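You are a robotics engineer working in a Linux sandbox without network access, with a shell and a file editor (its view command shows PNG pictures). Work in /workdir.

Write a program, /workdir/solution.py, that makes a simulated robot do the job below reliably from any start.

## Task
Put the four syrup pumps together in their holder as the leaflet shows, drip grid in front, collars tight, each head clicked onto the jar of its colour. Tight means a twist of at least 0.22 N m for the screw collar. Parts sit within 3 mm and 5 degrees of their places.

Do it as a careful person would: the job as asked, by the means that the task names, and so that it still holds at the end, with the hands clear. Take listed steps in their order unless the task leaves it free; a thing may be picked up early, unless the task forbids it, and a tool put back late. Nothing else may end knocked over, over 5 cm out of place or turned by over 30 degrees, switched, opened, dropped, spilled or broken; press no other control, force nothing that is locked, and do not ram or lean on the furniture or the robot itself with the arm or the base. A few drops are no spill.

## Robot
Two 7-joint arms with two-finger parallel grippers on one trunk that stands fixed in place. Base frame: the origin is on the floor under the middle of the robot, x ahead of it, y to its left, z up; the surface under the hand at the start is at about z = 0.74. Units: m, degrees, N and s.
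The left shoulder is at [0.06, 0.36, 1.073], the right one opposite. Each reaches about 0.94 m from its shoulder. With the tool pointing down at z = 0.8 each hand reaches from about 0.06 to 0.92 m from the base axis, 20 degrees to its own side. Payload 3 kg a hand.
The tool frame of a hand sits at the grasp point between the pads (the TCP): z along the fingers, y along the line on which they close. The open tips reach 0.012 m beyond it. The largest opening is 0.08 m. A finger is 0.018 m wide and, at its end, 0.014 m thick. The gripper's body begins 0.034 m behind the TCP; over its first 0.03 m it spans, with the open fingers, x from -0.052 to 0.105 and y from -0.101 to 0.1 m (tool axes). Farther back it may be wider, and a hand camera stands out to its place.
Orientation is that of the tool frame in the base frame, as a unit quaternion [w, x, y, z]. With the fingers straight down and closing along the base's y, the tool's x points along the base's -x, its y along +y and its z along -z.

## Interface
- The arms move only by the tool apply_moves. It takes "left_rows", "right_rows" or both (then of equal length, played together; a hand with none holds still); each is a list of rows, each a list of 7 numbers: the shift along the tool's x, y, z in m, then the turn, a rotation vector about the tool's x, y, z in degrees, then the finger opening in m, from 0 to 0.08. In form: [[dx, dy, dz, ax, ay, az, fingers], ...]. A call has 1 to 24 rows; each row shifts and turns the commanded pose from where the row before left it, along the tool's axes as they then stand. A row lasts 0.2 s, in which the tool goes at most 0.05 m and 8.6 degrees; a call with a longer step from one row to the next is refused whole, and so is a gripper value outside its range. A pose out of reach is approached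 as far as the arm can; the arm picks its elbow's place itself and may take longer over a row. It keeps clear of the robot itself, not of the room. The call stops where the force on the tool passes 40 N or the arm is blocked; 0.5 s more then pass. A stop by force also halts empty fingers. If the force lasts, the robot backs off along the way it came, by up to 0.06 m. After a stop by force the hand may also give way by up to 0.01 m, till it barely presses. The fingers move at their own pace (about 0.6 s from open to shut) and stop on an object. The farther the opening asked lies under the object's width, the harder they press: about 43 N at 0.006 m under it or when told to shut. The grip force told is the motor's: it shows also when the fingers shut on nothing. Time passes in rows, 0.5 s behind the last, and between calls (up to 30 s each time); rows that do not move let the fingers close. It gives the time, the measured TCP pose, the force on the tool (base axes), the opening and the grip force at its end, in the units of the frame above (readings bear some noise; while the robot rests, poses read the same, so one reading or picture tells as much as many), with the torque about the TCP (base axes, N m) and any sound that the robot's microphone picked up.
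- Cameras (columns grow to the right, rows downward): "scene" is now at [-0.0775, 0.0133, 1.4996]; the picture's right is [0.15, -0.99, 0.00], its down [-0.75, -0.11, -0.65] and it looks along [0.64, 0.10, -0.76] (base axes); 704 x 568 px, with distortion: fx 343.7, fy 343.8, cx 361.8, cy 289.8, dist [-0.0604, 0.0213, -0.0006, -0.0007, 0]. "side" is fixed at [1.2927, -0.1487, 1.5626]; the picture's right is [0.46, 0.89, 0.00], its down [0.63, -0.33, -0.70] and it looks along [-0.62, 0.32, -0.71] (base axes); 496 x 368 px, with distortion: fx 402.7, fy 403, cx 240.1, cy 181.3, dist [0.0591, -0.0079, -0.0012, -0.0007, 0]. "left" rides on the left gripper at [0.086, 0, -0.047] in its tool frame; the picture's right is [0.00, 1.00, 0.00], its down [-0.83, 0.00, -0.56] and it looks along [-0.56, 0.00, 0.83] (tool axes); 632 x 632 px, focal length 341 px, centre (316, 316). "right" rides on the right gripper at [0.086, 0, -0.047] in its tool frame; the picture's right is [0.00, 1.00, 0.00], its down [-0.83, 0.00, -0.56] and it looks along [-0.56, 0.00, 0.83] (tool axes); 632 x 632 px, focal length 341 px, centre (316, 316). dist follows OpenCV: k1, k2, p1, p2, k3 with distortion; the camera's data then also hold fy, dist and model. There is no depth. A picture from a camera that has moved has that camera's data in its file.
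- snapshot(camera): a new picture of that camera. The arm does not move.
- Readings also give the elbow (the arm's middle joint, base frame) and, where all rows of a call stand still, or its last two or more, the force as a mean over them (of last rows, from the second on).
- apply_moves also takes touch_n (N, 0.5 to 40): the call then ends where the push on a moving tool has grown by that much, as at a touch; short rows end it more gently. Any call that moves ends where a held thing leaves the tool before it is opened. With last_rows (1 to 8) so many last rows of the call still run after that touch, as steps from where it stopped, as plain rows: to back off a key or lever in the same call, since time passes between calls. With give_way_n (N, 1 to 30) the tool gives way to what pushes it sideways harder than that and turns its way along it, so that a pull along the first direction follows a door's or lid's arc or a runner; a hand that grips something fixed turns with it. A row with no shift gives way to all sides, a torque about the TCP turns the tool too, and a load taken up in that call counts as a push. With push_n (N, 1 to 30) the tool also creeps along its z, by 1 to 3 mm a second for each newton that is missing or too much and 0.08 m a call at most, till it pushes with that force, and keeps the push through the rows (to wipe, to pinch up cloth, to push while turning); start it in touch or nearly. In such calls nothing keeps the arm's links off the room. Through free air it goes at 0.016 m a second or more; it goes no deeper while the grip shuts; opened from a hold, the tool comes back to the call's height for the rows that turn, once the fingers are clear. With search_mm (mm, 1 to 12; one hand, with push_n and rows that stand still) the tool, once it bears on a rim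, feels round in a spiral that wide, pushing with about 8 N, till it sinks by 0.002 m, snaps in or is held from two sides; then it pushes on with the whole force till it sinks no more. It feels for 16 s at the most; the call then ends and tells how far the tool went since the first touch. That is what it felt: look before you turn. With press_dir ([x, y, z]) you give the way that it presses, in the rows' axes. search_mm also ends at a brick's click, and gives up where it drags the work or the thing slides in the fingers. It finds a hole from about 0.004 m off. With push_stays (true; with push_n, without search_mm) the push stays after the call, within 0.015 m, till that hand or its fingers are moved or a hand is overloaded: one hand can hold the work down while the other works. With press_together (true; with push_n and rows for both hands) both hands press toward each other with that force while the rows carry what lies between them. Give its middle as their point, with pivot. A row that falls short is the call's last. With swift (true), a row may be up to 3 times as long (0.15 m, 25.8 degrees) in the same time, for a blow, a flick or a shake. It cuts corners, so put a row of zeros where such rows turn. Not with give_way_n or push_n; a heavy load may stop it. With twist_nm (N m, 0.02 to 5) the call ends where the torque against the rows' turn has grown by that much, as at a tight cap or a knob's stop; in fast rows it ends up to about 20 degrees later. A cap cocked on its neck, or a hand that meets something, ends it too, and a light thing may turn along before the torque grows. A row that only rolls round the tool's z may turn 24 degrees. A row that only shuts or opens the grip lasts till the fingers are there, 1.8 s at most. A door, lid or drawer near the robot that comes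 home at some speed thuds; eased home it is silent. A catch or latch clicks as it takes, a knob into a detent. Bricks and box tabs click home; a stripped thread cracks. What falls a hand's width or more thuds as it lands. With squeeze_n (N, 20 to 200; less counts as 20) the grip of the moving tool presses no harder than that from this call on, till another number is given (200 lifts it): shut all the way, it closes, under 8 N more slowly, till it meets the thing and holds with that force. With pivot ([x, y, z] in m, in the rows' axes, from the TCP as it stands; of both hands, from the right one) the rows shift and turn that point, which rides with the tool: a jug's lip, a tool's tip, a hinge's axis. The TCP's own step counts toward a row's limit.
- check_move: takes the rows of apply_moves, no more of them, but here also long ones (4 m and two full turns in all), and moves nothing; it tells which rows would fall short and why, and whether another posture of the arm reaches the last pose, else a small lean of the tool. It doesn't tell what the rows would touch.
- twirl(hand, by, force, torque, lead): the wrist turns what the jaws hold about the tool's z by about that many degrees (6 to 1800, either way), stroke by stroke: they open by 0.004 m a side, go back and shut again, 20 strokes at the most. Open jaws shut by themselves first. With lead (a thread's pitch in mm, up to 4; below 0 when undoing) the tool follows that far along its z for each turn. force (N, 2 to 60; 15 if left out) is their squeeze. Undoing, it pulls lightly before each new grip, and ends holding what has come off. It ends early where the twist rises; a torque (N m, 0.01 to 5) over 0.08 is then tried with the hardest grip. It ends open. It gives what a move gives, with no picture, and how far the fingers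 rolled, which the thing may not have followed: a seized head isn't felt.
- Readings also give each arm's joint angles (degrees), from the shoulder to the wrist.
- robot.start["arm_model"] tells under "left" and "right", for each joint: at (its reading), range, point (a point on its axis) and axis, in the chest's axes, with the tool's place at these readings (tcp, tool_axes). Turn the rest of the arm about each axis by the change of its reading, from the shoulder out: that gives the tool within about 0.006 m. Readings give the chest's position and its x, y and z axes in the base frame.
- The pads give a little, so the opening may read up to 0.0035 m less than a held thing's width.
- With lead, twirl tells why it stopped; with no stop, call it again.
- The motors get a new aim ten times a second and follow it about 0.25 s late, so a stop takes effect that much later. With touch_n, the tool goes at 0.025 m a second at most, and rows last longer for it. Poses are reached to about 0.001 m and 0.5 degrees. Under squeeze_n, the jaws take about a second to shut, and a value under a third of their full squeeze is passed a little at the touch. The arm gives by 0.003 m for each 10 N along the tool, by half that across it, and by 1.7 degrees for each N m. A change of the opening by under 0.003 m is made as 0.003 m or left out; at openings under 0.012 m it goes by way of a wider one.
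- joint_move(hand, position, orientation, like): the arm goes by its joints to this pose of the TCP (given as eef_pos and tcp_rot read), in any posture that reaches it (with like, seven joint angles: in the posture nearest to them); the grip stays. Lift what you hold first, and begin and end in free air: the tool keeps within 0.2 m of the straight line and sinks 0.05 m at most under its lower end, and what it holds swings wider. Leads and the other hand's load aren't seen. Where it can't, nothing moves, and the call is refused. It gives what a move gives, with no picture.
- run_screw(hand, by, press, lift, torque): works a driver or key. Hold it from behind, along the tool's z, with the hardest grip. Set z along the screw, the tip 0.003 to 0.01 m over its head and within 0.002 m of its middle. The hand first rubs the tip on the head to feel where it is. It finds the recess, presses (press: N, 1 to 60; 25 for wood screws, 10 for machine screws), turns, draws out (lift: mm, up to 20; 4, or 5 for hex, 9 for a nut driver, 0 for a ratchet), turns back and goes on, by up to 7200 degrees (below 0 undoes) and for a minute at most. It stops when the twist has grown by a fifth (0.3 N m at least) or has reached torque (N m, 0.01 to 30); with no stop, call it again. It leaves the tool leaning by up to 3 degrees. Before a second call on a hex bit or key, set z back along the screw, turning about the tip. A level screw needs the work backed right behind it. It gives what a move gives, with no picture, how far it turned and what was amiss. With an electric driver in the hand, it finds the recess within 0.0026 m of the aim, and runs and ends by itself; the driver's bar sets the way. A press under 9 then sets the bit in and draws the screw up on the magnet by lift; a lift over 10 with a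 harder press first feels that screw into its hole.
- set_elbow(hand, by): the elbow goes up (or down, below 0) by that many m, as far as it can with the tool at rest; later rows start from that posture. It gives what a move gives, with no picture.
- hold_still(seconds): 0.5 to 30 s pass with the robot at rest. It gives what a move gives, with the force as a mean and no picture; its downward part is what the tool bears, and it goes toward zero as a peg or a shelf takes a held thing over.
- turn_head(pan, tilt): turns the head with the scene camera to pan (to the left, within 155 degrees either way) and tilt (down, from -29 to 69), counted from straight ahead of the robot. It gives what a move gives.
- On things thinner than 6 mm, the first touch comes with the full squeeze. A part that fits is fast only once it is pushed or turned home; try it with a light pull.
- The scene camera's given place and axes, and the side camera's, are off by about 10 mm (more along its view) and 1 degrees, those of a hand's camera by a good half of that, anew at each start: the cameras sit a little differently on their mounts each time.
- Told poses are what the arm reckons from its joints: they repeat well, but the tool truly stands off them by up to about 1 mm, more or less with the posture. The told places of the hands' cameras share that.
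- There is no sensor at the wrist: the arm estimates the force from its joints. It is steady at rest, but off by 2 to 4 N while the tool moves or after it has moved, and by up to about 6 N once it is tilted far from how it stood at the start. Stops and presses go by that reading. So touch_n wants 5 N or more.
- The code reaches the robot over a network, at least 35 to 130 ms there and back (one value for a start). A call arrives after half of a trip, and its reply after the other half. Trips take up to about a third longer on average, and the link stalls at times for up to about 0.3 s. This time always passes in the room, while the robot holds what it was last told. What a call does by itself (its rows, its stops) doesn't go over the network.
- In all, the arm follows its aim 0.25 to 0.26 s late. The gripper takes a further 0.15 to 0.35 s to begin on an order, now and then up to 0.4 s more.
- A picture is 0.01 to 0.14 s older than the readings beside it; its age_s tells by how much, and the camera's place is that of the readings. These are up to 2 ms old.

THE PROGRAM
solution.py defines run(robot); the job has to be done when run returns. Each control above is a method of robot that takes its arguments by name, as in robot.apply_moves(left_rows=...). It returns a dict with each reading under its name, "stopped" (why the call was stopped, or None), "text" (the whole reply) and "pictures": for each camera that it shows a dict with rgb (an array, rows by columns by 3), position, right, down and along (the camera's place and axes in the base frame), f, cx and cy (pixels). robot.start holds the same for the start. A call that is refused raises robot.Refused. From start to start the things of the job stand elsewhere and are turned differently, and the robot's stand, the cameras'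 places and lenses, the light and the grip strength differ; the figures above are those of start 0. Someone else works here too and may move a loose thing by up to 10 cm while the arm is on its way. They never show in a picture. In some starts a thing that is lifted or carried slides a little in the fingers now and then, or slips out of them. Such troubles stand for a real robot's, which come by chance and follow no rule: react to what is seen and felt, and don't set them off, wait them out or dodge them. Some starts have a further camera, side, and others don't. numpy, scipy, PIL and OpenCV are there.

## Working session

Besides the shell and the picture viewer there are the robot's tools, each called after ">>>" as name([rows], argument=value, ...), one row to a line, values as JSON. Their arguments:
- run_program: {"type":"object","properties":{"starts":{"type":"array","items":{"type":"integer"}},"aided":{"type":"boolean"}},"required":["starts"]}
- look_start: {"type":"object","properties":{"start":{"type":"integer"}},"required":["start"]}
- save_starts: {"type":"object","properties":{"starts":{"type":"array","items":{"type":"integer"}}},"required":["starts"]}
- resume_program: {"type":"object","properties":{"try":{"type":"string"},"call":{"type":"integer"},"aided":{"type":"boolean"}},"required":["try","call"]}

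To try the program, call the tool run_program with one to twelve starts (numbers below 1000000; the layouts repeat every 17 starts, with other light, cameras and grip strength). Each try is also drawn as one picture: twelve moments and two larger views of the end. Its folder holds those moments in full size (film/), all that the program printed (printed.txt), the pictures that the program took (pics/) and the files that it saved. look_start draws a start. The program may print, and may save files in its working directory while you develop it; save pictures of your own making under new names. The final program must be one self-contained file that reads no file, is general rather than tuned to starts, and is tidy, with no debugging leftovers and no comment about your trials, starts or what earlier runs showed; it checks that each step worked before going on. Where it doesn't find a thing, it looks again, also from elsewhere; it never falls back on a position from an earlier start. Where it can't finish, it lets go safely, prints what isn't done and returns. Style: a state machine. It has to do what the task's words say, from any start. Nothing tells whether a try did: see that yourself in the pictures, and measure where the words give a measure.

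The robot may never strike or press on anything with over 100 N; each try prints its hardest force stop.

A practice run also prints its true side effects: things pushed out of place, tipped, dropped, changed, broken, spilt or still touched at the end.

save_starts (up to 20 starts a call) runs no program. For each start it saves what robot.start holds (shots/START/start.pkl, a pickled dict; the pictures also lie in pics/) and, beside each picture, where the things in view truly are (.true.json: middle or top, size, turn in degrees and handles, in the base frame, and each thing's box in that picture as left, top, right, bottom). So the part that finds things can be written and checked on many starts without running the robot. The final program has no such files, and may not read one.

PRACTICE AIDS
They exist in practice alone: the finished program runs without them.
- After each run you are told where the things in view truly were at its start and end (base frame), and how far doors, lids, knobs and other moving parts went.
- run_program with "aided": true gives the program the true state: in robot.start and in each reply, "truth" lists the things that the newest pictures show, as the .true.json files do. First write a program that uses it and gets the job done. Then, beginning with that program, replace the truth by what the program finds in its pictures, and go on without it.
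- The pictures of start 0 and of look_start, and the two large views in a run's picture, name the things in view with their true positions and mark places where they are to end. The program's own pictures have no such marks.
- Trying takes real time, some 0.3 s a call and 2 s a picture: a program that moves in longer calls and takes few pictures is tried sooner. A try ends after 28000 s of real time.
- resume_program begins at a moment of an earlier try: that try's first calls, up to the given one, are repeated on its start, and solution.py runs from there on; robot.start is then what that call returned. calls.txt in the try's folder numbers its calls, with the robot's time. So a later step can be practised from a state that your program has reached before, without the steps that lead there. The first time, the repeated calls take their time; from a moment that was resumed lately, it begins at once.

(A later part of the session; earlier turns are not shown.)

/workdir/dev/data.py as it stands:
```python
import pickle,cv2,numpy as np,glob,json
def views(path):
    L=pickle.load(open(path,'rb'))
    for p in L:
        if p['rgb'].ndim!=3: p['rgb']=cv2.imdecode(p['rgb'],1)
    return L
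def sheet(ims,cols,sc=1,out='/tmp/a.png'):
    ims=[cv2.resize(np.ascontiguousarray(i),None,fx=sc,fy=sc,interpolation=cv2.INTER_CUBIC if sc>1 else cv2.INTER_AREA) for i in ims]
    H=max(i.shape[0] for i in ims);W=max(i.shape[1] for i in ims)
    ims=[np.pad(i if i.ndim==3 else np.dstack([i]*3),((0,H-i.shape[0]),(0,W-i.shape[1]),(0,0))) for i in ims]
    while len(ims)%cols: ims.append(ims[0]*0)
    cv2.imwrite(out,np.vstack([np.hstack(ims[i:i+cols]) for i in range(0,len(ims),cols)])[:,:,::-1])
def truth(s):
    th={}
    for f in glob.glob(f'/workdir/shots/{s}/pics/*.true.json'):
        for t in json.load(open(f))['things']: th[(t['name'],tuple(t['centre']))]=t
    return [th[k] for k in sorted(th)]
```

```bash
cd /workdir; ls; ls src dev; wc -l src/*; cat src/a_geometry.py
```

```text
dev
ds
pics
runs
shots
solution.py
src
start0
dev:
ba.py
base.py
data.py
e1.py
e2.py
e3.py
e4.py
e5.py
e6.py
e7.py
e8.py
e9.py
meas.py
off.py
show.py
sol.py
t1.py
t2.py
t3.py
t4.py
t5.py
t6.py
t7.py
t8.py
xh.py
xh2.py

src:
a_geometry.py
b_vision.py
c_calib.py
d_search.py
  256 src/a_geometry.py
  189 src/b_vision.py
   61 src/c_calib.py
  153 src/d_search.py
  659 total
"""Assembles four syrup pumps in their holder, in the order of the leaflet.

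The hand cameras are calibrated on a survey of the table.  Every thing is found by fitting its
outline to the pictures.  A planner chooses hand, grasp and way from these poses, and a state
machine (class Job) fits one part after the other and checks each before it goes on.
Units are m, N and degrees.  A pose is a 4 x 4 matrix, in the base frame unless said otherwise.
"""
import copy
import itertools
import math
from dataclasses import dataclass, field

import cv2
import numpy as np
from scipy import ndimage
from scipy.optimize import least_squares
from scipy.spatial import ConvexHull
from scipy.spatial.transform import Rotation

HANDS = ("left", "right")
FLAVOURS = ("red", "yellow", "green", "purple")  # the pockets from left to right, seen from the front
TABLE_Z = 0.74
X, Y, Z = np.eye(3)


# ---------------------------------------------------------------- poses

def make_pose(position=(0, 0, 0), rotation=np.eye(3)):
    pose = np.eye(4)
    pose[:3, :3], pose[:3, 3] = rotation, position
    return pose


def shift(x=0.0, y=0.0, z=0.0):
    return make_pose((x, y, z))


def turn(axis, degrees):
    return make_pose(rotation=Rotation.from_rotvec(unit(axis) * math.radians(degrees)).as_matrix())


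def twist(values):
    """The pose for a shift and a rotation vector in radians."""
    return make_pose(values[:3], Rotation.from_rotvec(values[3:]).as_matrix())


def inverse(pose):
    return make_pose(-pose[:3, 3] @ pose[:3, :3], pose[:3, :3].T)


def apply(pose, points):
    return np.asarray(points) @ pose[:3, :3].T + pose[:3, 3]


def unit(vectors):
    vectors = np.asarray(vectors, float)
    return vectors / np.maximum(np.linalg.norm(vectors, axis=-1, keepdims=True), 1e-12)


def distance(a, b):
    return float(np.linalg.norm(a[:3, 3] - b[:3, 3]))


def angle(a, b):
    cosine = (np.trace(a[:3, :3].T @ b[:3, :3]) - 1) / 2
    return math.degrees(math.acos(np.clip(cosine, -1, 1)))


def lean(pose):
    """How far the pose's z axis leans from straight up."""
    return math.degrees(math.acos(np.clip(pose[2, 2], -1, 1)))


def heading(vector):
    return math.degrees(math.atan2(vector[1], vector[0]))


def blend(a, b, shares):
    """Poses on the straight way from a to b."""
    shares = np.asarray(shares, float)[:, None]
    rotation = Rotation.from_matrix(a[:3, :3].T @ b[:3, :3]).as_rotvec()
    poses = np.tile(np.eye(4), (len(shares), 1, 1))
    poses[:, :3, :3] = a[:3, :3] @ Rotation.from_rotvec(shares * rotation).as_matrix()
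    poses[:, :3, 3] = a[:3, 3] + shares * (b[:3, 3] - a[:3, 3])
    return poses


def downward(position, yaw=0.0, pitch=0.0):
    """A tool pose with the fingers down.  At yaw 0 the camera is on the robot's side and a
    positive pitch points the fingers ahead."""
    return make_pose(position) @ turn(Z, yaw) @ turn(Y, 180 - pitch)


# ---------------------------------------------------------------- shapes

class Solid:
    """A convex piece.  Only pieces with a colour are looked for in pictures."""

    def __init__(self, corners, colour=None):
        self.corners, self.colour = np.array(corners, float), colour
        self.low, self.high = self.corners.min(0), self.corners.max(0)
        size = np.linalg.norm(self.high - self.low)
        hull = ConvexHull(self.corners)
        self.planes = np.unique(hull.equations.round(6), axis=0)
        self.edges = self._sample_edges(hull, np.clip(size / 50, 0.002, 0.008))
        self.cloud = self._sample_faces(hull, np.clip(size / 50, 0.004, 0.010))

    @staticmethod
    def _sample_edges(hull, spacing):
        """Rows of point, direction and the normals of the two faces that meet there."""
        rows, normals = [], hull.equations[:, :3]
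        for face, neighbours in enumerate(hull.neighbors):
            for corner, other in enumerate(neighbours):
                if other > face and normals[face] @ normals[other] < 0.9999:
                    a, b = hull.points[np.delete(hull.simplices[face], corner)]
                    count = max(1, round(np.linalg.norm(b - a) / spacing))
                    rows += [(a + (b - a) * (k + 0.5) / count, unit(b - a), normals[face], normals[other])
                             for k in range(count)]
        return np.array(rows)

    @staticmethod
    def _sample_faces(hull, spacing):
        points = [hull.points]
        for triangle in hull.points[hull.simplices]:
            count = math.ceil(np.linalg.norm(triangle - np.roll(triangle, 1, 0), axis=1).max() / spacing * 1.5)
            i, j = np.triu_indices(count + 1)
            points.append(np.c_[i, j - i, count - j] / count @ triangle)
        points = np.vstack(points)
        first = np.unique(np.round(points / spacing), axis=0, return_index=True)[1]
        return points[np.union1d(first, np.arange(len(hull.points)))]

    def depth(self, points):
        """About how far the points lie inside; below 0 outside."""
        return -(points @ self.planes[:, :3].T + self.planes[:, 3]).max(1)

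    def entry(self, eye, points):
        """Where the rays from the eye (0) through the points (1) enter; infinite if they miss."""
        rate = (points - eye) @ self.planes[:, :3].T
        cross = -(self.planes[:, :3] @ eye + self.planes[:, 3]) / np.where(abs(rate) < 1e-12, 1e-12, rate)
        enter = np.where(rate < 0, cross, 0).max(1)
        return np.where(enter < np.where(rate >= 0, cross, np.inf).min(1), enter, np.inf)


def box(xs, ys, zs, colour=None):
    return Solid(list(itertools.product(xs, ys, zs)), colour)


def lathe(profile, colour=None):
    """A round piece about z, from pairs of height and radius."""
    angles = np.radians(np.arange(0, 360, 15))
    return Solid([(r * 1.004 * math.cos(a), r * 1.004 * math.sin(a), z) for z, r in profile for a in angles], colour)


class Shape:
    """A union of solids, with probe points that tell it from its surroundings."""

    def __init__(self, *solids):
        self.solids = solids
        self.corners = np.vstack([solid.corners for solid in solids])
        self.cloud = np.vstack([solid.cloud for solid in solids])
        self.middle = (self.corners.min(0) + self.corners.max(0)) / 2
        self.radius = np.linalg.norm(self.corners - self.middle, axis=1).max()

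    def depth(self, points):
        return np.max([solid.depth(points) for solid in self.solids], axis=0)


# The holder's origin is on the table under the middle of the pockets; its x points to the front.
POCKETS = dict(zip(FLAVOURS, (-0.135, -0.045, 0.045, 0.135)))
FLOOR, BLOCK_TOP, TRAY_MIDDLE = 0.004, 0.032, 0.071
JAR_HALF, JAR_TOP = 0.028, 0.104
GRID_TOP, COLLAR_TOP, HEAD_TOP, STEM_TOP = 0.020, 0.019, 0.028, 0.061


def holder_shape():
    half = 0.029
    ribs = [-0.18, *(y + side * half for y in POCKETS.values() for side in (-1, 1)), 0.18]
    return Shape(
        box((-0.037, 0.101), (-0.18, 0.18), (0, FLOOR)),
        box((-0.037, -half), (-0.18, 0.18), (0, BLOCK_TOP)), box((half, 0.043), (-0.18, 0.18), (0, BLOCK_TOP)),
        *(box((-half, half), ribs[k:k + 2], (0, BLOCK_TOP)) for k in range(0, len(ribs), 2)),
        box((0.097, 0.101), (-0.18, 0.18), (0, 0.012)),
        *(box((0.043, 0.097), (side * 0.166, side * 0.18), (0, 0.012)) for side in (-1, 1)),
        *(box((-0.01, 0.01), (side * 0.18, side * 0.2), (0, 0.007)) for side in (-1, 1)),
        *(box((0.0295, 0.042), (y - half, y + half), (BLOCK_TOP, BLOCK_TOP + 0.0003), colour)
          for colour, y in POCKETS.items()))


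def jar_shape(colour):
    a, b = JAR_HALF, JAR_HALF - 0.0028
    rings = [(b, b, 0), (a, b, 0.0028), (b, a, 0.0028), (a, b, 0.085), (b, a, 0.085), (b, b, 0.088)]
    corners = [(i * x, j * y, z) for x, y, z in rings for i in (-1, 1) for j in (-1, 1)]
    return Shape(Solid(corners, colour), lathe([(0.088, 0.0155), (JAR_TOP, 0.0155)], colour))


def head_shape(colour):
    return Shape(lathe([(0, 0.016), (0.025, 0.016), (HEAD_TOP, 0.013)], colour),
                 box((0.014, 0.0595), (-0.0042, 0.0042), (0.0165, 0.0245), colour),
                 box((0.052, 0.0595), (-0.004, 0.004), (0.010, 0.017), colour))


# Origins: a pump body's in the middle of its chamber, with z toward the stem; the leaflet's in
# the middle of its lower edge; all others' in the middle of their foot.
SHAPES = {
    "holder": holder_shape(),
    "stand": Shape(box((-0.065, 0.065), (-0.065, 0.065), (0, 0.098), "blue")),
    "leaflet": Shape(Solid([(x, y, z) for y in (-0.21, 0.21) for x, z in ((0, 0.003), (-0.15, 0.263), (-0.153, 0.26))],
                           "white"),
                     Solid([(x, y, z) for y in (-0.205, 0.205) for x, z in ((-0.004, 0), (-0.15, 0.25), (-0.16, 0))])),
    "grid": Shape(Solid([(i * x, j * y, z) for i in (-1, 1) for j in (-1, 1) for x, y, z in
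                         ((0.025, 0.165, 0), (0.025, 0.165, 0.018), (0.023, 0.163, GRID_TOP))], "black")),
    "collar": Shape(lathe([(0, 0.022), (0.0175, 0.022), (COLLAR_TOP, 0.0205)], "black")),
    "body": Shape(lathe([(-0.027, 0.004), (-0.015, 0.011), (0.015, 0.011)], "white"),
                  lathe([(-0.0765, 0.003), (-0.074, 0.004), (-0.027, 0.004)], "white"),
                  lathe([(0.015, 0.016), (0.018, 0.016)], "white"), lathe([(0.018, 0.009), (0.033, 0.009)], "white"),
                  lathe([(0.033, 0.0057), (STEM_TOP, 0.0057)], "metal")),
    "open pads": Shape(*(box((-0.0095, 0.0083), (side * 0.0403, side * 0.0496), (-0.0041, 0.0112), "black")
                         for side in (-1, 1))),
    **{f"{colour} jar": jar_shape(colour) for colour in FLAVOURS},
    **{f"{colour} head": head_shape(colour) for colour in FLAVOURS},
}


@dataclass(eq=False)
class Thing:
    name: str
    pose: np.ndarray = None  # None while its place is not known

    @property
    def shape(self):
        return SHAPES[self.name]

    @property
    def kind(self):
        return self.name.split()[-1]

    @property
    def middle(self):
        return apply(self.pose, self.shape.middle)


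# Boxes in the tool frame, as their lowest and highest corners.
HAND_BOXES = [((-0.023, -0.102, -0.100), (0.023, 0.102, -0.034)),  # palm
              ((-0.027, -0.102, -0.100), (0.027, 0.102, -0.060)),
              ((-0.053, -0.019, -0.100), (-0.023, 0.019, -0.045)),  # plug
              ((0.070, -0.017, -0.095), (0.109, 0.017, -0.044)),  # camera
              ((0.023, -0.017, -0.104), (0.080, 0.017, -0.070))]  # camera bracket


def finger_boxes(opening):
    boxes = []
    for half, inner, outer, top, bottom in ((0.009, 0.0, 0.014, -0.008, 0.012), (0.0105, 0.004, 0.022, -0.02, -0.006),
                                            (0.0105, 0.006, 0.027, -0.036, -0.018)):
        near, far = opening / 2 + inner, opening / 2 + outer
        boxes += [((-half, near, top), (half, far, bottom)), ((-half, -far, top), (half, -near, bottom))]
    return boxes
```

```bash
cd /workdir; cat src/b_vision.py src/c_calib.py
```

```text
# ---------------------------------------------------------------- pictures

HUES = {"red": (358, 14, 0.42), "yellow": (46, 13, 0.68), "green": (132, 28, 0.33), "purple": (268, 26, 0.33),
        "blue": (219, 17, 0.5)}  # middle and half width of the hue, least saturation
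LABELS = ("unseen", "other", "wood", "black", "white", *HUES)


def ramp(values, middle, width):
    return np.clip((values - middle) / width + 0.5, 0, 1)


def likeness(hsv, colour):
    """How well pixels agree with a colour, from 0 to 1."""
    hue, saturation, value = np.moveaxis(hsv, -1, 0)
    if colour in HUES:
        middle, width, least = HUES[colour]
        return (ramp(-abs((hue - middle + 180) % 360 - 180), -width, 8) * ramp(saturation, least, 0.14)
                * ramp(value, 0.1, 0.06))
    if colour == "wood":
        return ramp(-abs(hue - 30), -14, 6) * ramp(-abs(saturation - 0.47), -0.22, 0.08) * ramp(value, 0.13, 0.06)
    neutral = ramp(-saturation * value / (value + 0.08), -0.24, 0.12)
    return neutral * {"black": ramp(-value, -0.27, 0.14), "white": ramp(value, 0.33, 0.16), "metal": 1.0}[colour]


class View:
    """One picture of a hand camera."""

    def __init__(self, picture, hand, tool, opening, mounts):
        self.rgb = cv2.GaussianBlur(picture["rgb"], (0, 0), 0.6)
        self.hand, self.tool, self.opening, self.mounts = hand, tool, opening, mounts
        axes = np.array([picture["right"], picture["down"], picture["along"]]).T
        self.told = make_pose(picture["position"], Rotation.from_matrix(axes).as_matrix())
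        self.focal, self.centre = picture["f"], np.array([picture["cx"], picture["cy"]]) - 0.5
        self.update()

    def update(self):
        """Takes up the calibration and masks out the hand itself."""
        self.pose = self.told @ self.mounts.get(self.hand, np.eye(4))
        border = 5 if self.hand in self.mounts else 35
        self.free = np.ones(self.rgb.shape[:2], np.uint8)
        for low, high in finger_boxes(self.opening) + HAND_BOXES[:1]:
            self.paint(self.free, apply(self.tool, list(itertools.product(*zip(low, high)))), 0)
        self.free = cv2.erode(self.free, np.ones((2 * border + 1, 2 * border + 1), np.uint8))

    def project(self, points):
        local = (points - self.pose[:3, 3]) @ self.pose[:3, :3]
        depth = np.maximum(local[..., 2], 1e-3)
        return local[..., :2] / depth[..., None] * self.focal + self.centre, depth

    def paint(self, image, points, value):
        pixels, depth = self.project(points)
        if (depth > 0.01).sum() > 2:
            cv2.fillConvexPoly(image, cv2.convexHull(pixels[depth > 0.01].round().astype(np.int32)), value)

    def read(self, image, points):
        """The image's values where the points appear; 0 outside the picture."""
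        pixels, depth = self.project(points)
        column, row = np.moveaxis(np.rint(pixels).astype(np.int32), -1, 0)
        inside = (depth > 0.02) & (column >= 0) & (column < image.shape[1]) & (row >= 0) & (row < image.shape[0])
        return image[row * inside, column * inside] * inside

    def flatten(self, image, corner, size):
        """The image's values on a level grid of cells that begins at the corner."""
        lens = np.array([[self.focal, 0, self.centre[0]], [0, self.focal, self.centre[1]], [0, 0, 1]])
        mapping = lens @ self.pose[:3, :3].T @ np.c_[CELL * Y, CELL * X, corner - self.pose[:3, 3]]
        ahead = mapping[2, 0] * np.arange(size[1]) + mapping[2, 1] * np.arange(size[0])[:, None] + mapping[2, 2] > 0.02
        return cv2.warpPerspective(image, mapping, size[::-1], flags=cv2.INTER_NEAREST | cv2.WARP_INVERSE_MAP) * ahead

    def labels(self, known):
        """Each pixel's place in LABELS.  White on the leaflet or a jar tells nothing, and on the
        holder only what is lighter than its grey counts as white."""
        hsv = cv2.cvtColor(self.rgb.astype(np.float32) / 255, cv2.COLOR_RGB2HSV)
        scores = [np.full(hsv.shape[:2], 0.45, np.float32)] + [likeness(hsv, colour) for colour in LABELS[2:]]
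        labels = (np.argmax(scores, axis=0) + 1).astype(np.uint8) * self.free
        white = labels == LABELS.index("white")
        for thing in known:
            if thing.kind in ("leaflet", "jar", "holder"):
                covered = np.zeros_like(labels)
                self.paint(covered, apply(thing.pose, thing.shape.cloud), 1)
                covered = white & (covered > 0)
                if thing.kind != "holder":
                    labels[covered] = LABELS.index("unseen")
                elif covered.any():
                    grey = np.median(hsv[covered, 2])
                    labels[covered & (hsv[..., 2] < 1.15 * grey)] = LABELS.index("other" if grey < 0.65 else "unseen")
        return labels


# ---------------------------------------------------------------- outlines

def outline(view, thing, pose, others):
    """The points of a thing's outline that the view should show: place, direction and colour."""
    eye = apply(inverse(pose), view.pose[:3, 3])
    edges, colours = [np.zeros((0, 4, 3))], []
    for solid in thing.shape.solids:
        if solid.colour:
            facing = np.einsum("nkj,nj->nk", solid.edges[:, 2:], eye - solid.edges[:, 0]) > 0
            edge = solid.edges[facing[:, 0] != facing[:, 1]]
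            edge = edge[view.read(view.free, apply(pose, edge[:, 0])) > 0]
            beside = edge[:, 0] + 0.001 * unit(edge[:, 2] + edge[:, 3])
            for other in thing.shape.solids:
                if other is not solid and other.colour and len(edge):
                    clear = np.isinf(other.entry(eye, beside))
                    edge, beside = edge[clear], beside[clear]
            edges.append(edge)
            colours += [solid.colour] * len(edge)
    edge, colours = np.vstack(edges), np.array(colours)
    points = apply(pose, edge[:, 0])
    outward = unit(np.cross(edge[:, 1], edge[:, 0] - eye))
    outward *= np.sign(np.sum(outward * (edge[:, 2] + edge[:, 3]), axis=1))[:, None]
    shown = ~hidden(view, points, others)
    return points[shown], outward[shown] @ pose[:3, :3].T, colours[shown]


def hidden(view, points, things):
    """Which points lie behind one of the things."""
    behind, eye = np.zeros(len(points), bool), view.pose[:3, 3]
    rays = unit(points - eye)
    for thing in things:
        near = np.linalg.norm(np.cross(rays, thing.middle - eye), axis=1) < thing.shape.radius
        if near.any():
            local = inverse(thing.pose)
            start, ends = apply(local, eye), apply(local, points[near])
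            reach = 1 - 0.004 / np.linalg.norm(ends - start, axis=1)
            behind[near] |= np.any([solid.entry(start, ends) < reach for solid in thing.shape.solids], axis=0)
    return behind


def find_edges(view, points, outward, colours, span):
    """Looks across the outline for the edge of its colour, up to span away.  Gives how far out it
    lies, in m, how clear it is, from 0 to 1, and the size of a pixel there."""
    pixels, depth = view.project(points)
    across = unit((outward @ view.pose[:3, :3])[:, :2])
    pixel = 0.001 / np.maximum(np.sum((view.project(points + 0.001 * outward)[0] - pixels) * across, axis=1), 0.05)
    reach = np.clip(span / pixel, 2.5, 45)
    steps = np.arange(-math.ceil(reach.max()) - 3, math.ceil(reach.max()) + 4)
    where = (pixels[:, None] + steps[:, None] * across[:, None]).astype(np.float32)
    rgb = cv2.remap(view.rgb, where, None, cv2.INTER_LINEAR, borderMode=cv2.BORDER_REPLICATE).astype(np.float32) / 255
    free = cv2.remap(view.free, where, None, cv2.INTER_NEAREST)
    hsv = cv2.cvtColor(rgb, cv2.COLOR_RGB2HSV)
    like = np.zeros(free.shape)
    for colour in set(colours):
        like[colours == colour] = likeness(hsv[colours == colour], colour)
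    slope = np.linalg.norm(rgb[:, 2:] - rgb[:, :-2], axis=2)
    before, here, after = slope[:, 1:-3], slope[:, 2:-2], slope[:, 3:-1]
    inside = np.maximum(like[:, :-6], like[:, 1:-5])
    outside = np.minimum(like[:, 5:-1], like[:, 6:])
    clarity = here / (here + 0.04) * inside * (1 - 0.5 * outside) * free[:, 3:-3] * (here >= np.maximum(before, after))
    far = abs(steps[3:-3]) / reach[:, None]
    best = np.arange(len(points)), (clarity * (1 - 0.3 * far ** 2) * (far <= 1)).argmax(1)
    between = 0.5 * (after - before)[best] / np.maximum((2 * here - before - after)[best], 1e-4)
    return (steps[3:-3][best[1]] + between.clip(-0.5, 0.5)) * pixel, (clarity * (far <= 1))[best], pixel


@dataclass
class Fit:
    pose: np.ndarray
    quality: float  # the share of the outline in view that is really there
    count: int  # the points of the outline in view


def fit_outline(thing, pose, views, others, freedom, spans=(0.008, 0.005, 0.003, 0.002), frame=None):
    """Moves a pose till the thing's outline lies on the edges in the views.  freedom says how
    far it may go along and about the axes of frame (the base's, at the thing), in m and degrees."""
    frame = make_pose(apply(pose, thing.shape.middle)) if frame is None else frame
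    scale = np.r_[freedom[:3], np.radians(freedom[3:])]
    start, change = inverse(frame) @ pose, np.zeros(6)
    for span in spans:
        pose = frame @ twist(change * scale) @ start
        rows = []
        for view in views:
            points, outward, colours = outline(view, thing, pose, others)
            if len(points):
                lever = np.cross(points - apply(frame, change[:3] * scale[:3]), outward)
                rates = np.c_[outward @ frame[:3, :3], lever @ frame[:3, :3]] * scale
                rows.append(np.c_[rates, np.transpose(find_edges(view, points, outward, colours, span))])
        if not rows:
            return Fit(pose, 0.0, 0)
        rates, (offset, clarity, pixel) = np.vstack(rows)[:, :6], np.vstack(rows)[:, 6:].T
        noise, step = np.hypot(0.0004, 0.7 * pixel), np.zeros(6)
        for width in (span / 2, span / 4, span / 8, 0, 0):
            miss = offset - rates @ step
            weight = 0.1 * clarity / noise ** 2 / (1 + (miss / np.maximum(noise, width)) ** 2)
            step = np.linalg.solve((rates.T * weight) @ rates + np.eye(6), (rates.T * weight) @ offset - change)
        change += step
    found = (abs(offset - rates @ step) < 1.8 * noise) * ramp(clarity, 0.25, 0.3)
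    return Fit(frame @ twist(change * scale) @ start, float(found.mean()), len(found))


# ---------------------------------------------------------------- calibration

def match_features(views):
    """Rows of two views' numbers and of the rays, in their cameras' axes, to a feature in both."""
    sift, features, rows = cv2.SIFT_create(2000, contrastThreshold=0.015), [], [np.zeros((0, 8))]
    for number, view in enumerate(views):
        keys, marks = sift.detectAndCompute(cv2.cvtColor(view.rgb, cv2.COLOR_RGB2GRAY), view.free)
        if len(keys) > 10:
            rays = np.c_[(np.array([key.pt for key in keys]) - 0.25 - view.centre) / view.focal, np.ones(len(keys))]
            features.append((number, rays, np.sqrt(marks / np.maximum(marks.sum(1, keepdims=True), 1))))
    for (i, rays_i, marks_i), (j, rays_j, marks_j) in itertools.combinations(features, 2):
        gaps = 1 - marks_i @ marks_j.T
        partner, (best, second) = gaps.argmin(1), np.partition(gaps, 1, axis=1)[:, :2].T
        good = (gaps.argmin(0)[partner] == np.arange(len(partner))) & (best < 0.64 * second)
        rows.append(np.c_[np.tile((i, j), (good.sum(), 1)), rays_i[good], rays_j[partner[good]]])
    return np.vstack(rows)


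def sight_pads(views):
    """Where a camera has its hand's grasp point, in its own axes, from the open finger pads."""
    view = copy.copy(views[0])
    view.rgb = np.median([other.rgb for other in views], axis=0).astype(np.uint8)
    view.free = np.ones_like(view.free)
    fit = fit_outline(Thing("open pads"), view.tool, [view], [], (0.005,) * 3 + (0,) * 3, (0.004, 0.002, 0.001, 0.001))
    return apply(inverse(view.pose), fit.pose[:3, 3]) if fit.quality > 0.6 else None


def calibrate(views, mounts):
    """Finds how the hand cameras sit on their mounts: rays to the same feature must meet, and the
    finger pads must appear where they are.  Gives the rays' typical miss in pixels."""
    told, sides = np.array([view.told for view in views]), [HANDS.index(view.hand) for view in views]
    own = {hand: [view for view in views if view.hand == hand] for hand in HANDS}

    def misses(values, pairs):
        poses = told @ np.array([twist(values[:6]), twist(values[6:])])[sides]
        first, second = poses[pairs[:, 0].astype(int)], poses[pairs[:, 1].astype(int)]
        a = np.einsum("nij,nj->ni", first[:, :3, :3], pairs[:, 2:5])
        b = np.einsum("nij,nj->ni", second[:, :3, :3], pairs[:, 5:])
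        base, normal = second[:, :3, 3] - first[:, :3, 3], np.cross(a, b)
        size = np.maximum(np.linalg.norm(normal, axis=1), 1e-9)
        depths = np.array([np.sum(np.cross(base, ray) * normal, axis=1) / size ** 2 for ray in (a, b)])
        return np.sum(base * normal, axis=1) / size / np.maximum(np.hypot(*depths), 1e-3) * views[0].focal, depths

    def residuals(values, pairs, pads, width):
        miss = misses(values, pairs)[0] / width
        off = [apply(own[hand][0].told @ twist(mount), pads[hand]) - own[hand][0].tool[:3, 3]
               for hand, mount in zip(HANDS, values.reshape(2, 6)) if pads.get(hand) is not None]
        return np.r_[np.sign(miss) * np.sqrt(np.log1p(miss ** 2)), values / 0.01, np.ravel(off) / 5e-5]

    pairs, values, pads = match_features(views), np.zeros(12), {}
    miss, depths = misses(values, pairs)
    pairs = pairs[(abs(miss) < 25) & (depths.min(0) > 0.1) & (depths.max(0) < 1.2)]
    for width in (5.0, 1.5, 0.7):
        values = least_squares(residuals, values, x_scale=0.01, args=(pairs, pads, width)).x
        mounts.update(zip(HANDS, (twist(values[:6]), twist(values[6:]))))
        for view in views:
            view.update()
        pads = {hand: sight_pads(own[hand]) for hand in HANDS} if width < 2 else {}
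    return float(np.median(abs(misses(values, pairs)[0]))) if len(pairs) > 100 else math.inf
```

```bash
cd /workdir; cat src/d_search.py; cat dev/off.py; cat dev/t6.py; cat dev/t8.py
```

```text
# ---------------------------------------------------------------- finding things

CELL = 0.004
LYING = make_pose((0, 0, 0.0133)) @ turn(Y, 83)  # a pump body rests on its tube's tip and its flange
ANCHORS = {"holder": (0.036, POCKETS["red"], BLOCK_TOP), "leaflet": (-0.003, 0, 0.008), "stand": (0, 0, 0.09),
           "grid": (0, 0, 0.01), "jar": (0, 0, 0.074), "body": (0, 0, 0), "collar": (0, 0, 0.01),
           "head": (0, 0, 0.014)}  # a point of each kind that is sure to show its colour


def probes(thing):
    """Points of a thing, by colour, that should show that colour, and points round it that should not."""
    if thing.kind == "holder":
        return {colour: (np.array([(0.036, y + dy, BLOCK_TOP) for dy in np.arange(-0.026, 0.027, 0.0065)]),
                         np.array([(0.036 + dx, y + dy, BLOCK_TOP) for dx, dy in
                                   ((0, -0.035), (0, 0.035), (0.012, -0.02), (0.012, 0), (0.012, 0.02))]))
                for colour, y in POCKETS.items()}
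    if thing.kind == "leaflet":
        def rim(inset):
            along = [(y, inset) for y in np.arange(-0.2, 0.21, 0.02)]
            along += [(side * (0.21 - inset), up) for side in (-1, 1) for up in np.arange(0.01, 0.16, 0.015)]
            return np.array([(-0.5 * up if up > 0 else -up, y, max(0.003 + 0.866 * up, 0.002)) for y, up in along])
        return {"white": (rim(0.006), rim(-0.01))}
    solids = [solid for solid in thing.shape.solids if solid.colour in LABELS]
    chance = np.random.default_rng(0)
    skin = np.vstack([chance.choice(part, 300) for solid in solids for part in (solid.cloud, solid.corners)])
    points = skin + chance.uniform(-0.012, 0.012, skin.shape)
    depth = thing.shape.depth(points)
    inside, outside = points[depth > 0.0015], points[(depth < -0.005) & (depth > -0.012)]
    return {solids[0].colour: tuple(chance.permutation(part)[:110] for part in (inside, outside))}


def rests(kind, tumbled):
    """The ways in which a kind of thing may lie on the table, at every heading."""
    ways = {"body": [LYING]}.get(kind, [np.eye(4)])
    if tumbled:
        ways = ways + {"jar": [shift(z=JAR_HALF) @ turn(Y, 90)], "grid": [shift(z=0.025) @ turn(Y, 90)],
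                       "collar": [shift(z=0.022) @ turn(Y, 90)],
                       "head": [shift(z=HEAD_TOP) @ turn(X, 180), *(shift(z=0.016) @ turn(X, a) for a in (90, -90))]
                       }.get(kind, [])
    step = {"holder": 2, "grid": 3, "leaflet": 3, "stand": 5, "body": 5}.get(kind, 10)
    return [turn(Z, yaw) @ way for way in ways for yaw in range(0, 360, step)
            if yaw < {"collar": 1, "jar": 90, "stand": 90, "grid": 180}.get(kind, 360) or lean(way) > 1]


def attitudes(kind):
    """Every way in which a kind of thing may be turned."""
    step = 8 if kind == "body" else 22
    rolls = {"jar": range(0, 90, step), "head": range(0, 360, step), "grid": range(0, 180, step)}.get(kind, [0])
    return [turn(Z, yaw) @ turn(Y, tilt) @ turn(Z, roll) for tilt in range(0, 181, step) for roll in rolls
            for yaw in np.arange(0, 360, step / max(math.sin(math.radians(tilt)), 0.01))]


class Volume:
    """Cells of the space over the table, with the number of views that see each colour there."""

    def __init__(self, views, low, high, known):
        self.corner = np.array([*low, TABLE_Z + CELL / 2])
        self.size = tuple(np.ceil((np.array([*high, TABLE_Z + 0.18]) - self.corner) / CELL).astype(int))
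        counts = np.zeros((len(LABELS), *self.size), np.uint8)
        for view in views:
            labels = view.labels(known)
            for level in range(self.size[2]):
                seen = view.flatten(labels, self.corner + level * CELL * Z, self.size[:2])
                counts[..., level] += seen == np.arange(len(LABELS))[:, None, None]
        self.counts = dict(zip(LABELS, counts))
        self.seen = len(views) - self.counts["unseen"]
        self.taken = np.zeros(self.size, bool)
        for thing in known:
            self.take(thing)

    def take(self, thing):
        """Marks the cells that a thing fills."""
        corners = (apply(thing.pose, thing.shape.corners) - self.corner) / CELL
        low, high = (np.clip(end, 0, self.size).astype(int) for end in (corners.min(0) - 1, corners.max(0) + 2))
        cells = np.indices(high - low).reshape(3, -1).T + low
        inside = thing.shape.depth(apply(inverse(thing.pose), self.corner + CELL * cells)) > -0.002
        self.taken[tuple(cells[inside].T)] = True

    def table_outline(self):
        """The edge of the largest stretch of wood, as a polygon."""
        wood = ndimage.binary_opening(self.counts["wood"][..., 0] > 0.6 * self.seen[..., 0], iterations=4)
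        stretches = ndimage.label(wood)[0]
        cells = np.argwhere(stretches == np.bincount(stretches[wood], minlength=1).argmax())
        return cv2.convexHull((self.corner[:2] + CELL * cells).astype(np.float32))

    def keep_within(self, polygon):
        inside = np.zeros(self.size[:2], np.uint8)
        cv2.fillConvexPoly(inside, np.rint((polygon - self.corner[:2]) / CELL).astype(np.int32)[..., ::-1].copy(), 1)
        self.taken[inside == 0] = True

    def share(self, colour, labelled):
        """Wood behind a cell proves it empty; anything else may only have stood in the way."""
        own, wood = self.counts[colour].astype(np.float32), self.counts["wood"]
        rest = self.seen - own - wood - np.float32(0.8 * labelled) * self.counts["white"]
        return (255 * own / (own + np.float32(1.5) * wood + 0.5 * rest + 0.4) * ~self.taken).astype(np.uint8)

    def search(self, thing, ways, resting, most):
        """The different poses at which the cells agree best with a thing."""
        marks = probes(thing)
        shares = {colour: self.share(colour, thing.kind == "jar") for colour in marks}
        colour, anchor = next(iter(marks)), np.array(ANCHORS[thing.kind])
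        strength = ndimage.uniform_filter(shares[colour], 2 if thing.kind in ("holder", "leaflet") else 3)
        groups = [(key, sign, np.rint((points - anchor) @ np.array(ways)[:, :3, :3].transpose(0, 2, 1) / CELL).astype(int))
                  for key in marks for sign, points in zip((1, -1), marks[key])]
        border = np.max([abs(offsets).max((0, 1)) for _, _, offsets in groups], axis=0)
        padded = {key: np.pad(share, np.c_[border, border]) for key, share in shares.items()}
        strides, starts, found = np.array(padded[colour].strides), {}, []
        for number, way in enumerate(ways):
            height = apply(way, anchor)[2]
            level = int(height / CELL) if resting else None
            if level not in starts:
                here = strength * (np.arange(self.size[2]) == level) if resting else strength
                cells = np.argwhere(here > 70)
                starts[level] = cells[np.argsort(here[tuple(cells.T)])[-6000:]]
            cells = starts[level]
            index = (cells + border) @ strides
            score = sum(sign * padded[key].ravel()[index[:, None] + offsets[number] @ strides].mean(1)
                        for key, sign, offsets in groups) / (255 * len(marks))
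            for k in np.argsort(-score)[:40]:
                place = self.corner + CELL * cells[k]
                place[2] = TABLE_Z + height if resting else place[2]
                found.append((score[k], make_pose(place - way[:3, :3] @ anchor, way[:3, :3])))
        best = []
        for score, pose in sorted(found, key=lambda entry: -entry[0])[:4000]:
            if score > 0.15 and len(best) < most and not any(alike(thing, pose, other) for other in best):
                best.append(pose)
        return best


def alike(thing, a, b):
    """Whether a fit would lead from both poses to the same place."""
    if thing.kind in ("body", "collar"):
        return distance(a, b) < 0.016 and abs(a[:3, 2] @ b[:3, 2]) > 0.8
    return distance(a, b) < 0.009 and angle(a, b) < 15


def freedom(thing, pose):
    """How a fit may move a thing: only over the table where it stands on it, else in every way."""
    if thing.kind != "body" and lean(pose) < 3 and abs(pose[2, 3] - TABLE_Z) < 0.002:
        return 0.01, 0.01, 0, 0, 0, 10 * (thing.kind != "collar")
    return 0.01, 0.01, 0.01, 10, 10, 10


def best_fits(volume, thing, ways, resting, views, known, most):
    """The likeliest poses of a thing, refined by its outline, the best first."""
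    poses = volume.search(thing, ways, resting, most)
    if thing.kind == "body":
        poses += [pose @ turn(X, 180) for pose in poses]
    spans = (0.02, 0.01, 0.005, 0.003) if thing.kind in ("leaflet", "grid") else (0.008, 0.005, 0.003, 0.002)
    fits = [fit_outline(thing, pose, views, known, freedom(thing, pose), spans) for pose in poses]
    return sorted(fits, key=lambda fit: -fit.quality)
import sys,glob,pickle,time,json,importlib,os
sys.path.insert(0,'/workdir/dev')
import numpy as np, cv2
from data import views as rawviews, sheet, truth
src=''.join(open(f).read() for f in sorted(glob.glob('/workdir/src/?_*.py')))
open('/workdir/dev/sol.py','w').write(src)
from sol import *
import sol
def qpose(st,h): return make_pose(st[h+'_eef_pos'],Rotation.from_quat(st[h+'_tcp_rot'],scalar_first=True).as_matrix())
def loadviews(s,cal=True):
    L=rawviews(f'/workdir/ds/s{s}.pkl'); mounts={}
    V=[View(p,p['hand'],qpose(p['state'],p['hand']),p['state'][p['hand']+'_opening'],mounts) for p in L]
    if cal:
        if os.path.exists(f'/workdir/ds/m{s}.pkl'): mounts.update(pickle.load(open(f'/workdir/ds/m{s}.pkl','rb')))
        else:
            c,r=pickle.load(open(f'/workdir/ds/c{s}.pkl','rb'))
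            for i in (0,1): mounts[V[i].hand]=inverse(V[i].told)@make_pose(c[i],r[i])
        for v in V: v.update()
    return V,mounts
COL={'straw':'red','pinea':'yellow','mint ':'green','grape':'purple'}
def truthings(T):
    out=[]
    for t in T:
        n=t['name']; c=np.array(t['centre']); yaw=t['yaw']
        if 'jar' in n: out.append(Thing(COL[n[:5]]+' jar',make_pose(c-[0,0,.052])@turn(Z,yaw)))
        elif 'head' in n: out.append(Thing(n.split()[0]+' head',make_pose(c-[0,0,.014])@turn(Z,yaw-90)@shift(-.022)))
        elif 'collar' in n: out.append(Thing('collar',make_pose(c-[0,0,.009])))
        elif 'grid' in n: out.append(Thing('grid',make_pose(c-[0,0,.01])@turn(Z,yaw-90)))
        elif 'body' in n: out.append(Thing('body',make_pose(c)@turn(Z,yaw-90)@turn(Y,t['tilt'])@shift(z=.008)))
    return out
def overlay(v,things,sc=1,crop=None,others=None):
    im=cv2.resize(v.rgb,None,fx=sc,fy=sc,interpolation=cv2.INTER_CUBIC); 
    m=cv2.resize(v.free,None,fx=sc,fy=sc,interpolation=cv2.INTER_NEAREST); im[m==0]=im[m==0]*0.6+40
    for t in things:
        if t.pose is None: continue
        p,o,c=outline(v,t,t.pose,[u for u in (others or things) if u is not t and u.pose is not None])
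        for uv in (v.project(p)[0]+0.5)*sc-0.5: im[int(np.clip(round(uv[1]),0,im.shape[0]-1)),int(np.clip(round(uv[0]),0,im.shape[1]-1))]=(0,255,255)
    if crop is not None:
        c=np.clip((v.project(np.array(crop[0]))[0]*sc).astype(int),crop[1],632*sc-crop[1]); im=im[c[1]-crop[1]:c[1]+crop[1],c[0]-crop[1]:c[0]+crop[1]]
    return im
from off import *
for s in map(int,sys.argv[1:]):
    V,m=loadviews(s); T=truthings(truth(s)); t0=time.time()
    vol=Volume(V,(0.2,-0.8),(1.08,0.8),[]); known=[]; tab=vol.table_outline(); vol.keep_within(tab); print(s,end=' ')
    for name,n in [('holder',1),('leaflet',1),('stand',1)]+[(c+' jar',1) for c in FLAVOURS]+[('grid',1)]+[(c+' head',1) for c in FLAVOURS]+[('collar',4),('body',4)]:
        t=Thing(name)
        if name=='body': vol=Volume(V,(0.2,-0.8),(1.08,0.8),known); vol.keep_within(tab)
        F=best_fits(vol,t,attitudes(t.kind) if name=='body' else rests(t.kind,False),name!='body',V,known,{'body':16,'collar':10}.get(name,5)); out=[]; got=[]
        for f in F:
            u=Thing(name,f.pose)
            if any(np.linalg.norm(u.middle-g.middle)<0.03 for g in got): continue
            e=min([np.linalg.norm(u.middle-w.middle)*1e3 for w in T if w.name==name]+[999]); k=len(got); got.append(u)
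            if k<n+(n>1): out.append('%d'%(f.quality*100)+('!' if (e<4)!=(k<n) and e!=999 else ''))
            if k<n: known.append(u); vol.take(u)
        print(t.kind[:2] if name[:3] in('hol','lea','sta','red','gri','col','bod') else '',*out,end=' ')
    print(tab[:,0].min(0).round(2),tab[:,0].max(0).round(2),'t',round(time.time()-t0,1),flush=True)
    pickle.dump([(t.name,t.pose) for t in known],open(f'../ds/w{s}.pkl','wb'))
    pickle.dump(tab,open(f'../ds/tab{s}.pkl','wb'))
from off import *
np.set_printoptions(precision=3,suppress=True,linewidth=170)
for s,name in ((1,'body'),(15,'body'),(12,'yellow head'),(3,'green jar')):
    V,m=loadviews(s); K=[Thing(n,p) for n,p in pickle.load(open(f'../ds/w{s}.pkl','rb')) if n!=name and n!='body']
    vol=Volume(V,(0.2,-0.8),(1.08,0.8),K); vol.keep_within(pickle.load(open(f'../ds/tab{s}.pkl','rb'))); t=Thing(name)
    T=[u for u in truthings(truth(s)) if u.name==name]
    print(s,name,'truth',[(u.pose[:3,3],round(heading(u.pose[:3,2 if name=='body' else 0])),round(fit_outline(t,u.pose,V,K,freedom(t,u.pose)).quality,2)) for u in T])
    for p in vol.search(t,attitudes('body') if name=='body' else rests(t.kind,False),name!='body',12 if name=='body' else 4):
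        f=fit_outline(t,p,V,K,freedom(t,p)); print('  ',p[:3,3],round(heading(p[:3,2 if name=='body' else 0])),round(lean(p)),round(f.quality,2),f.count,f.pose[:3,3])
```

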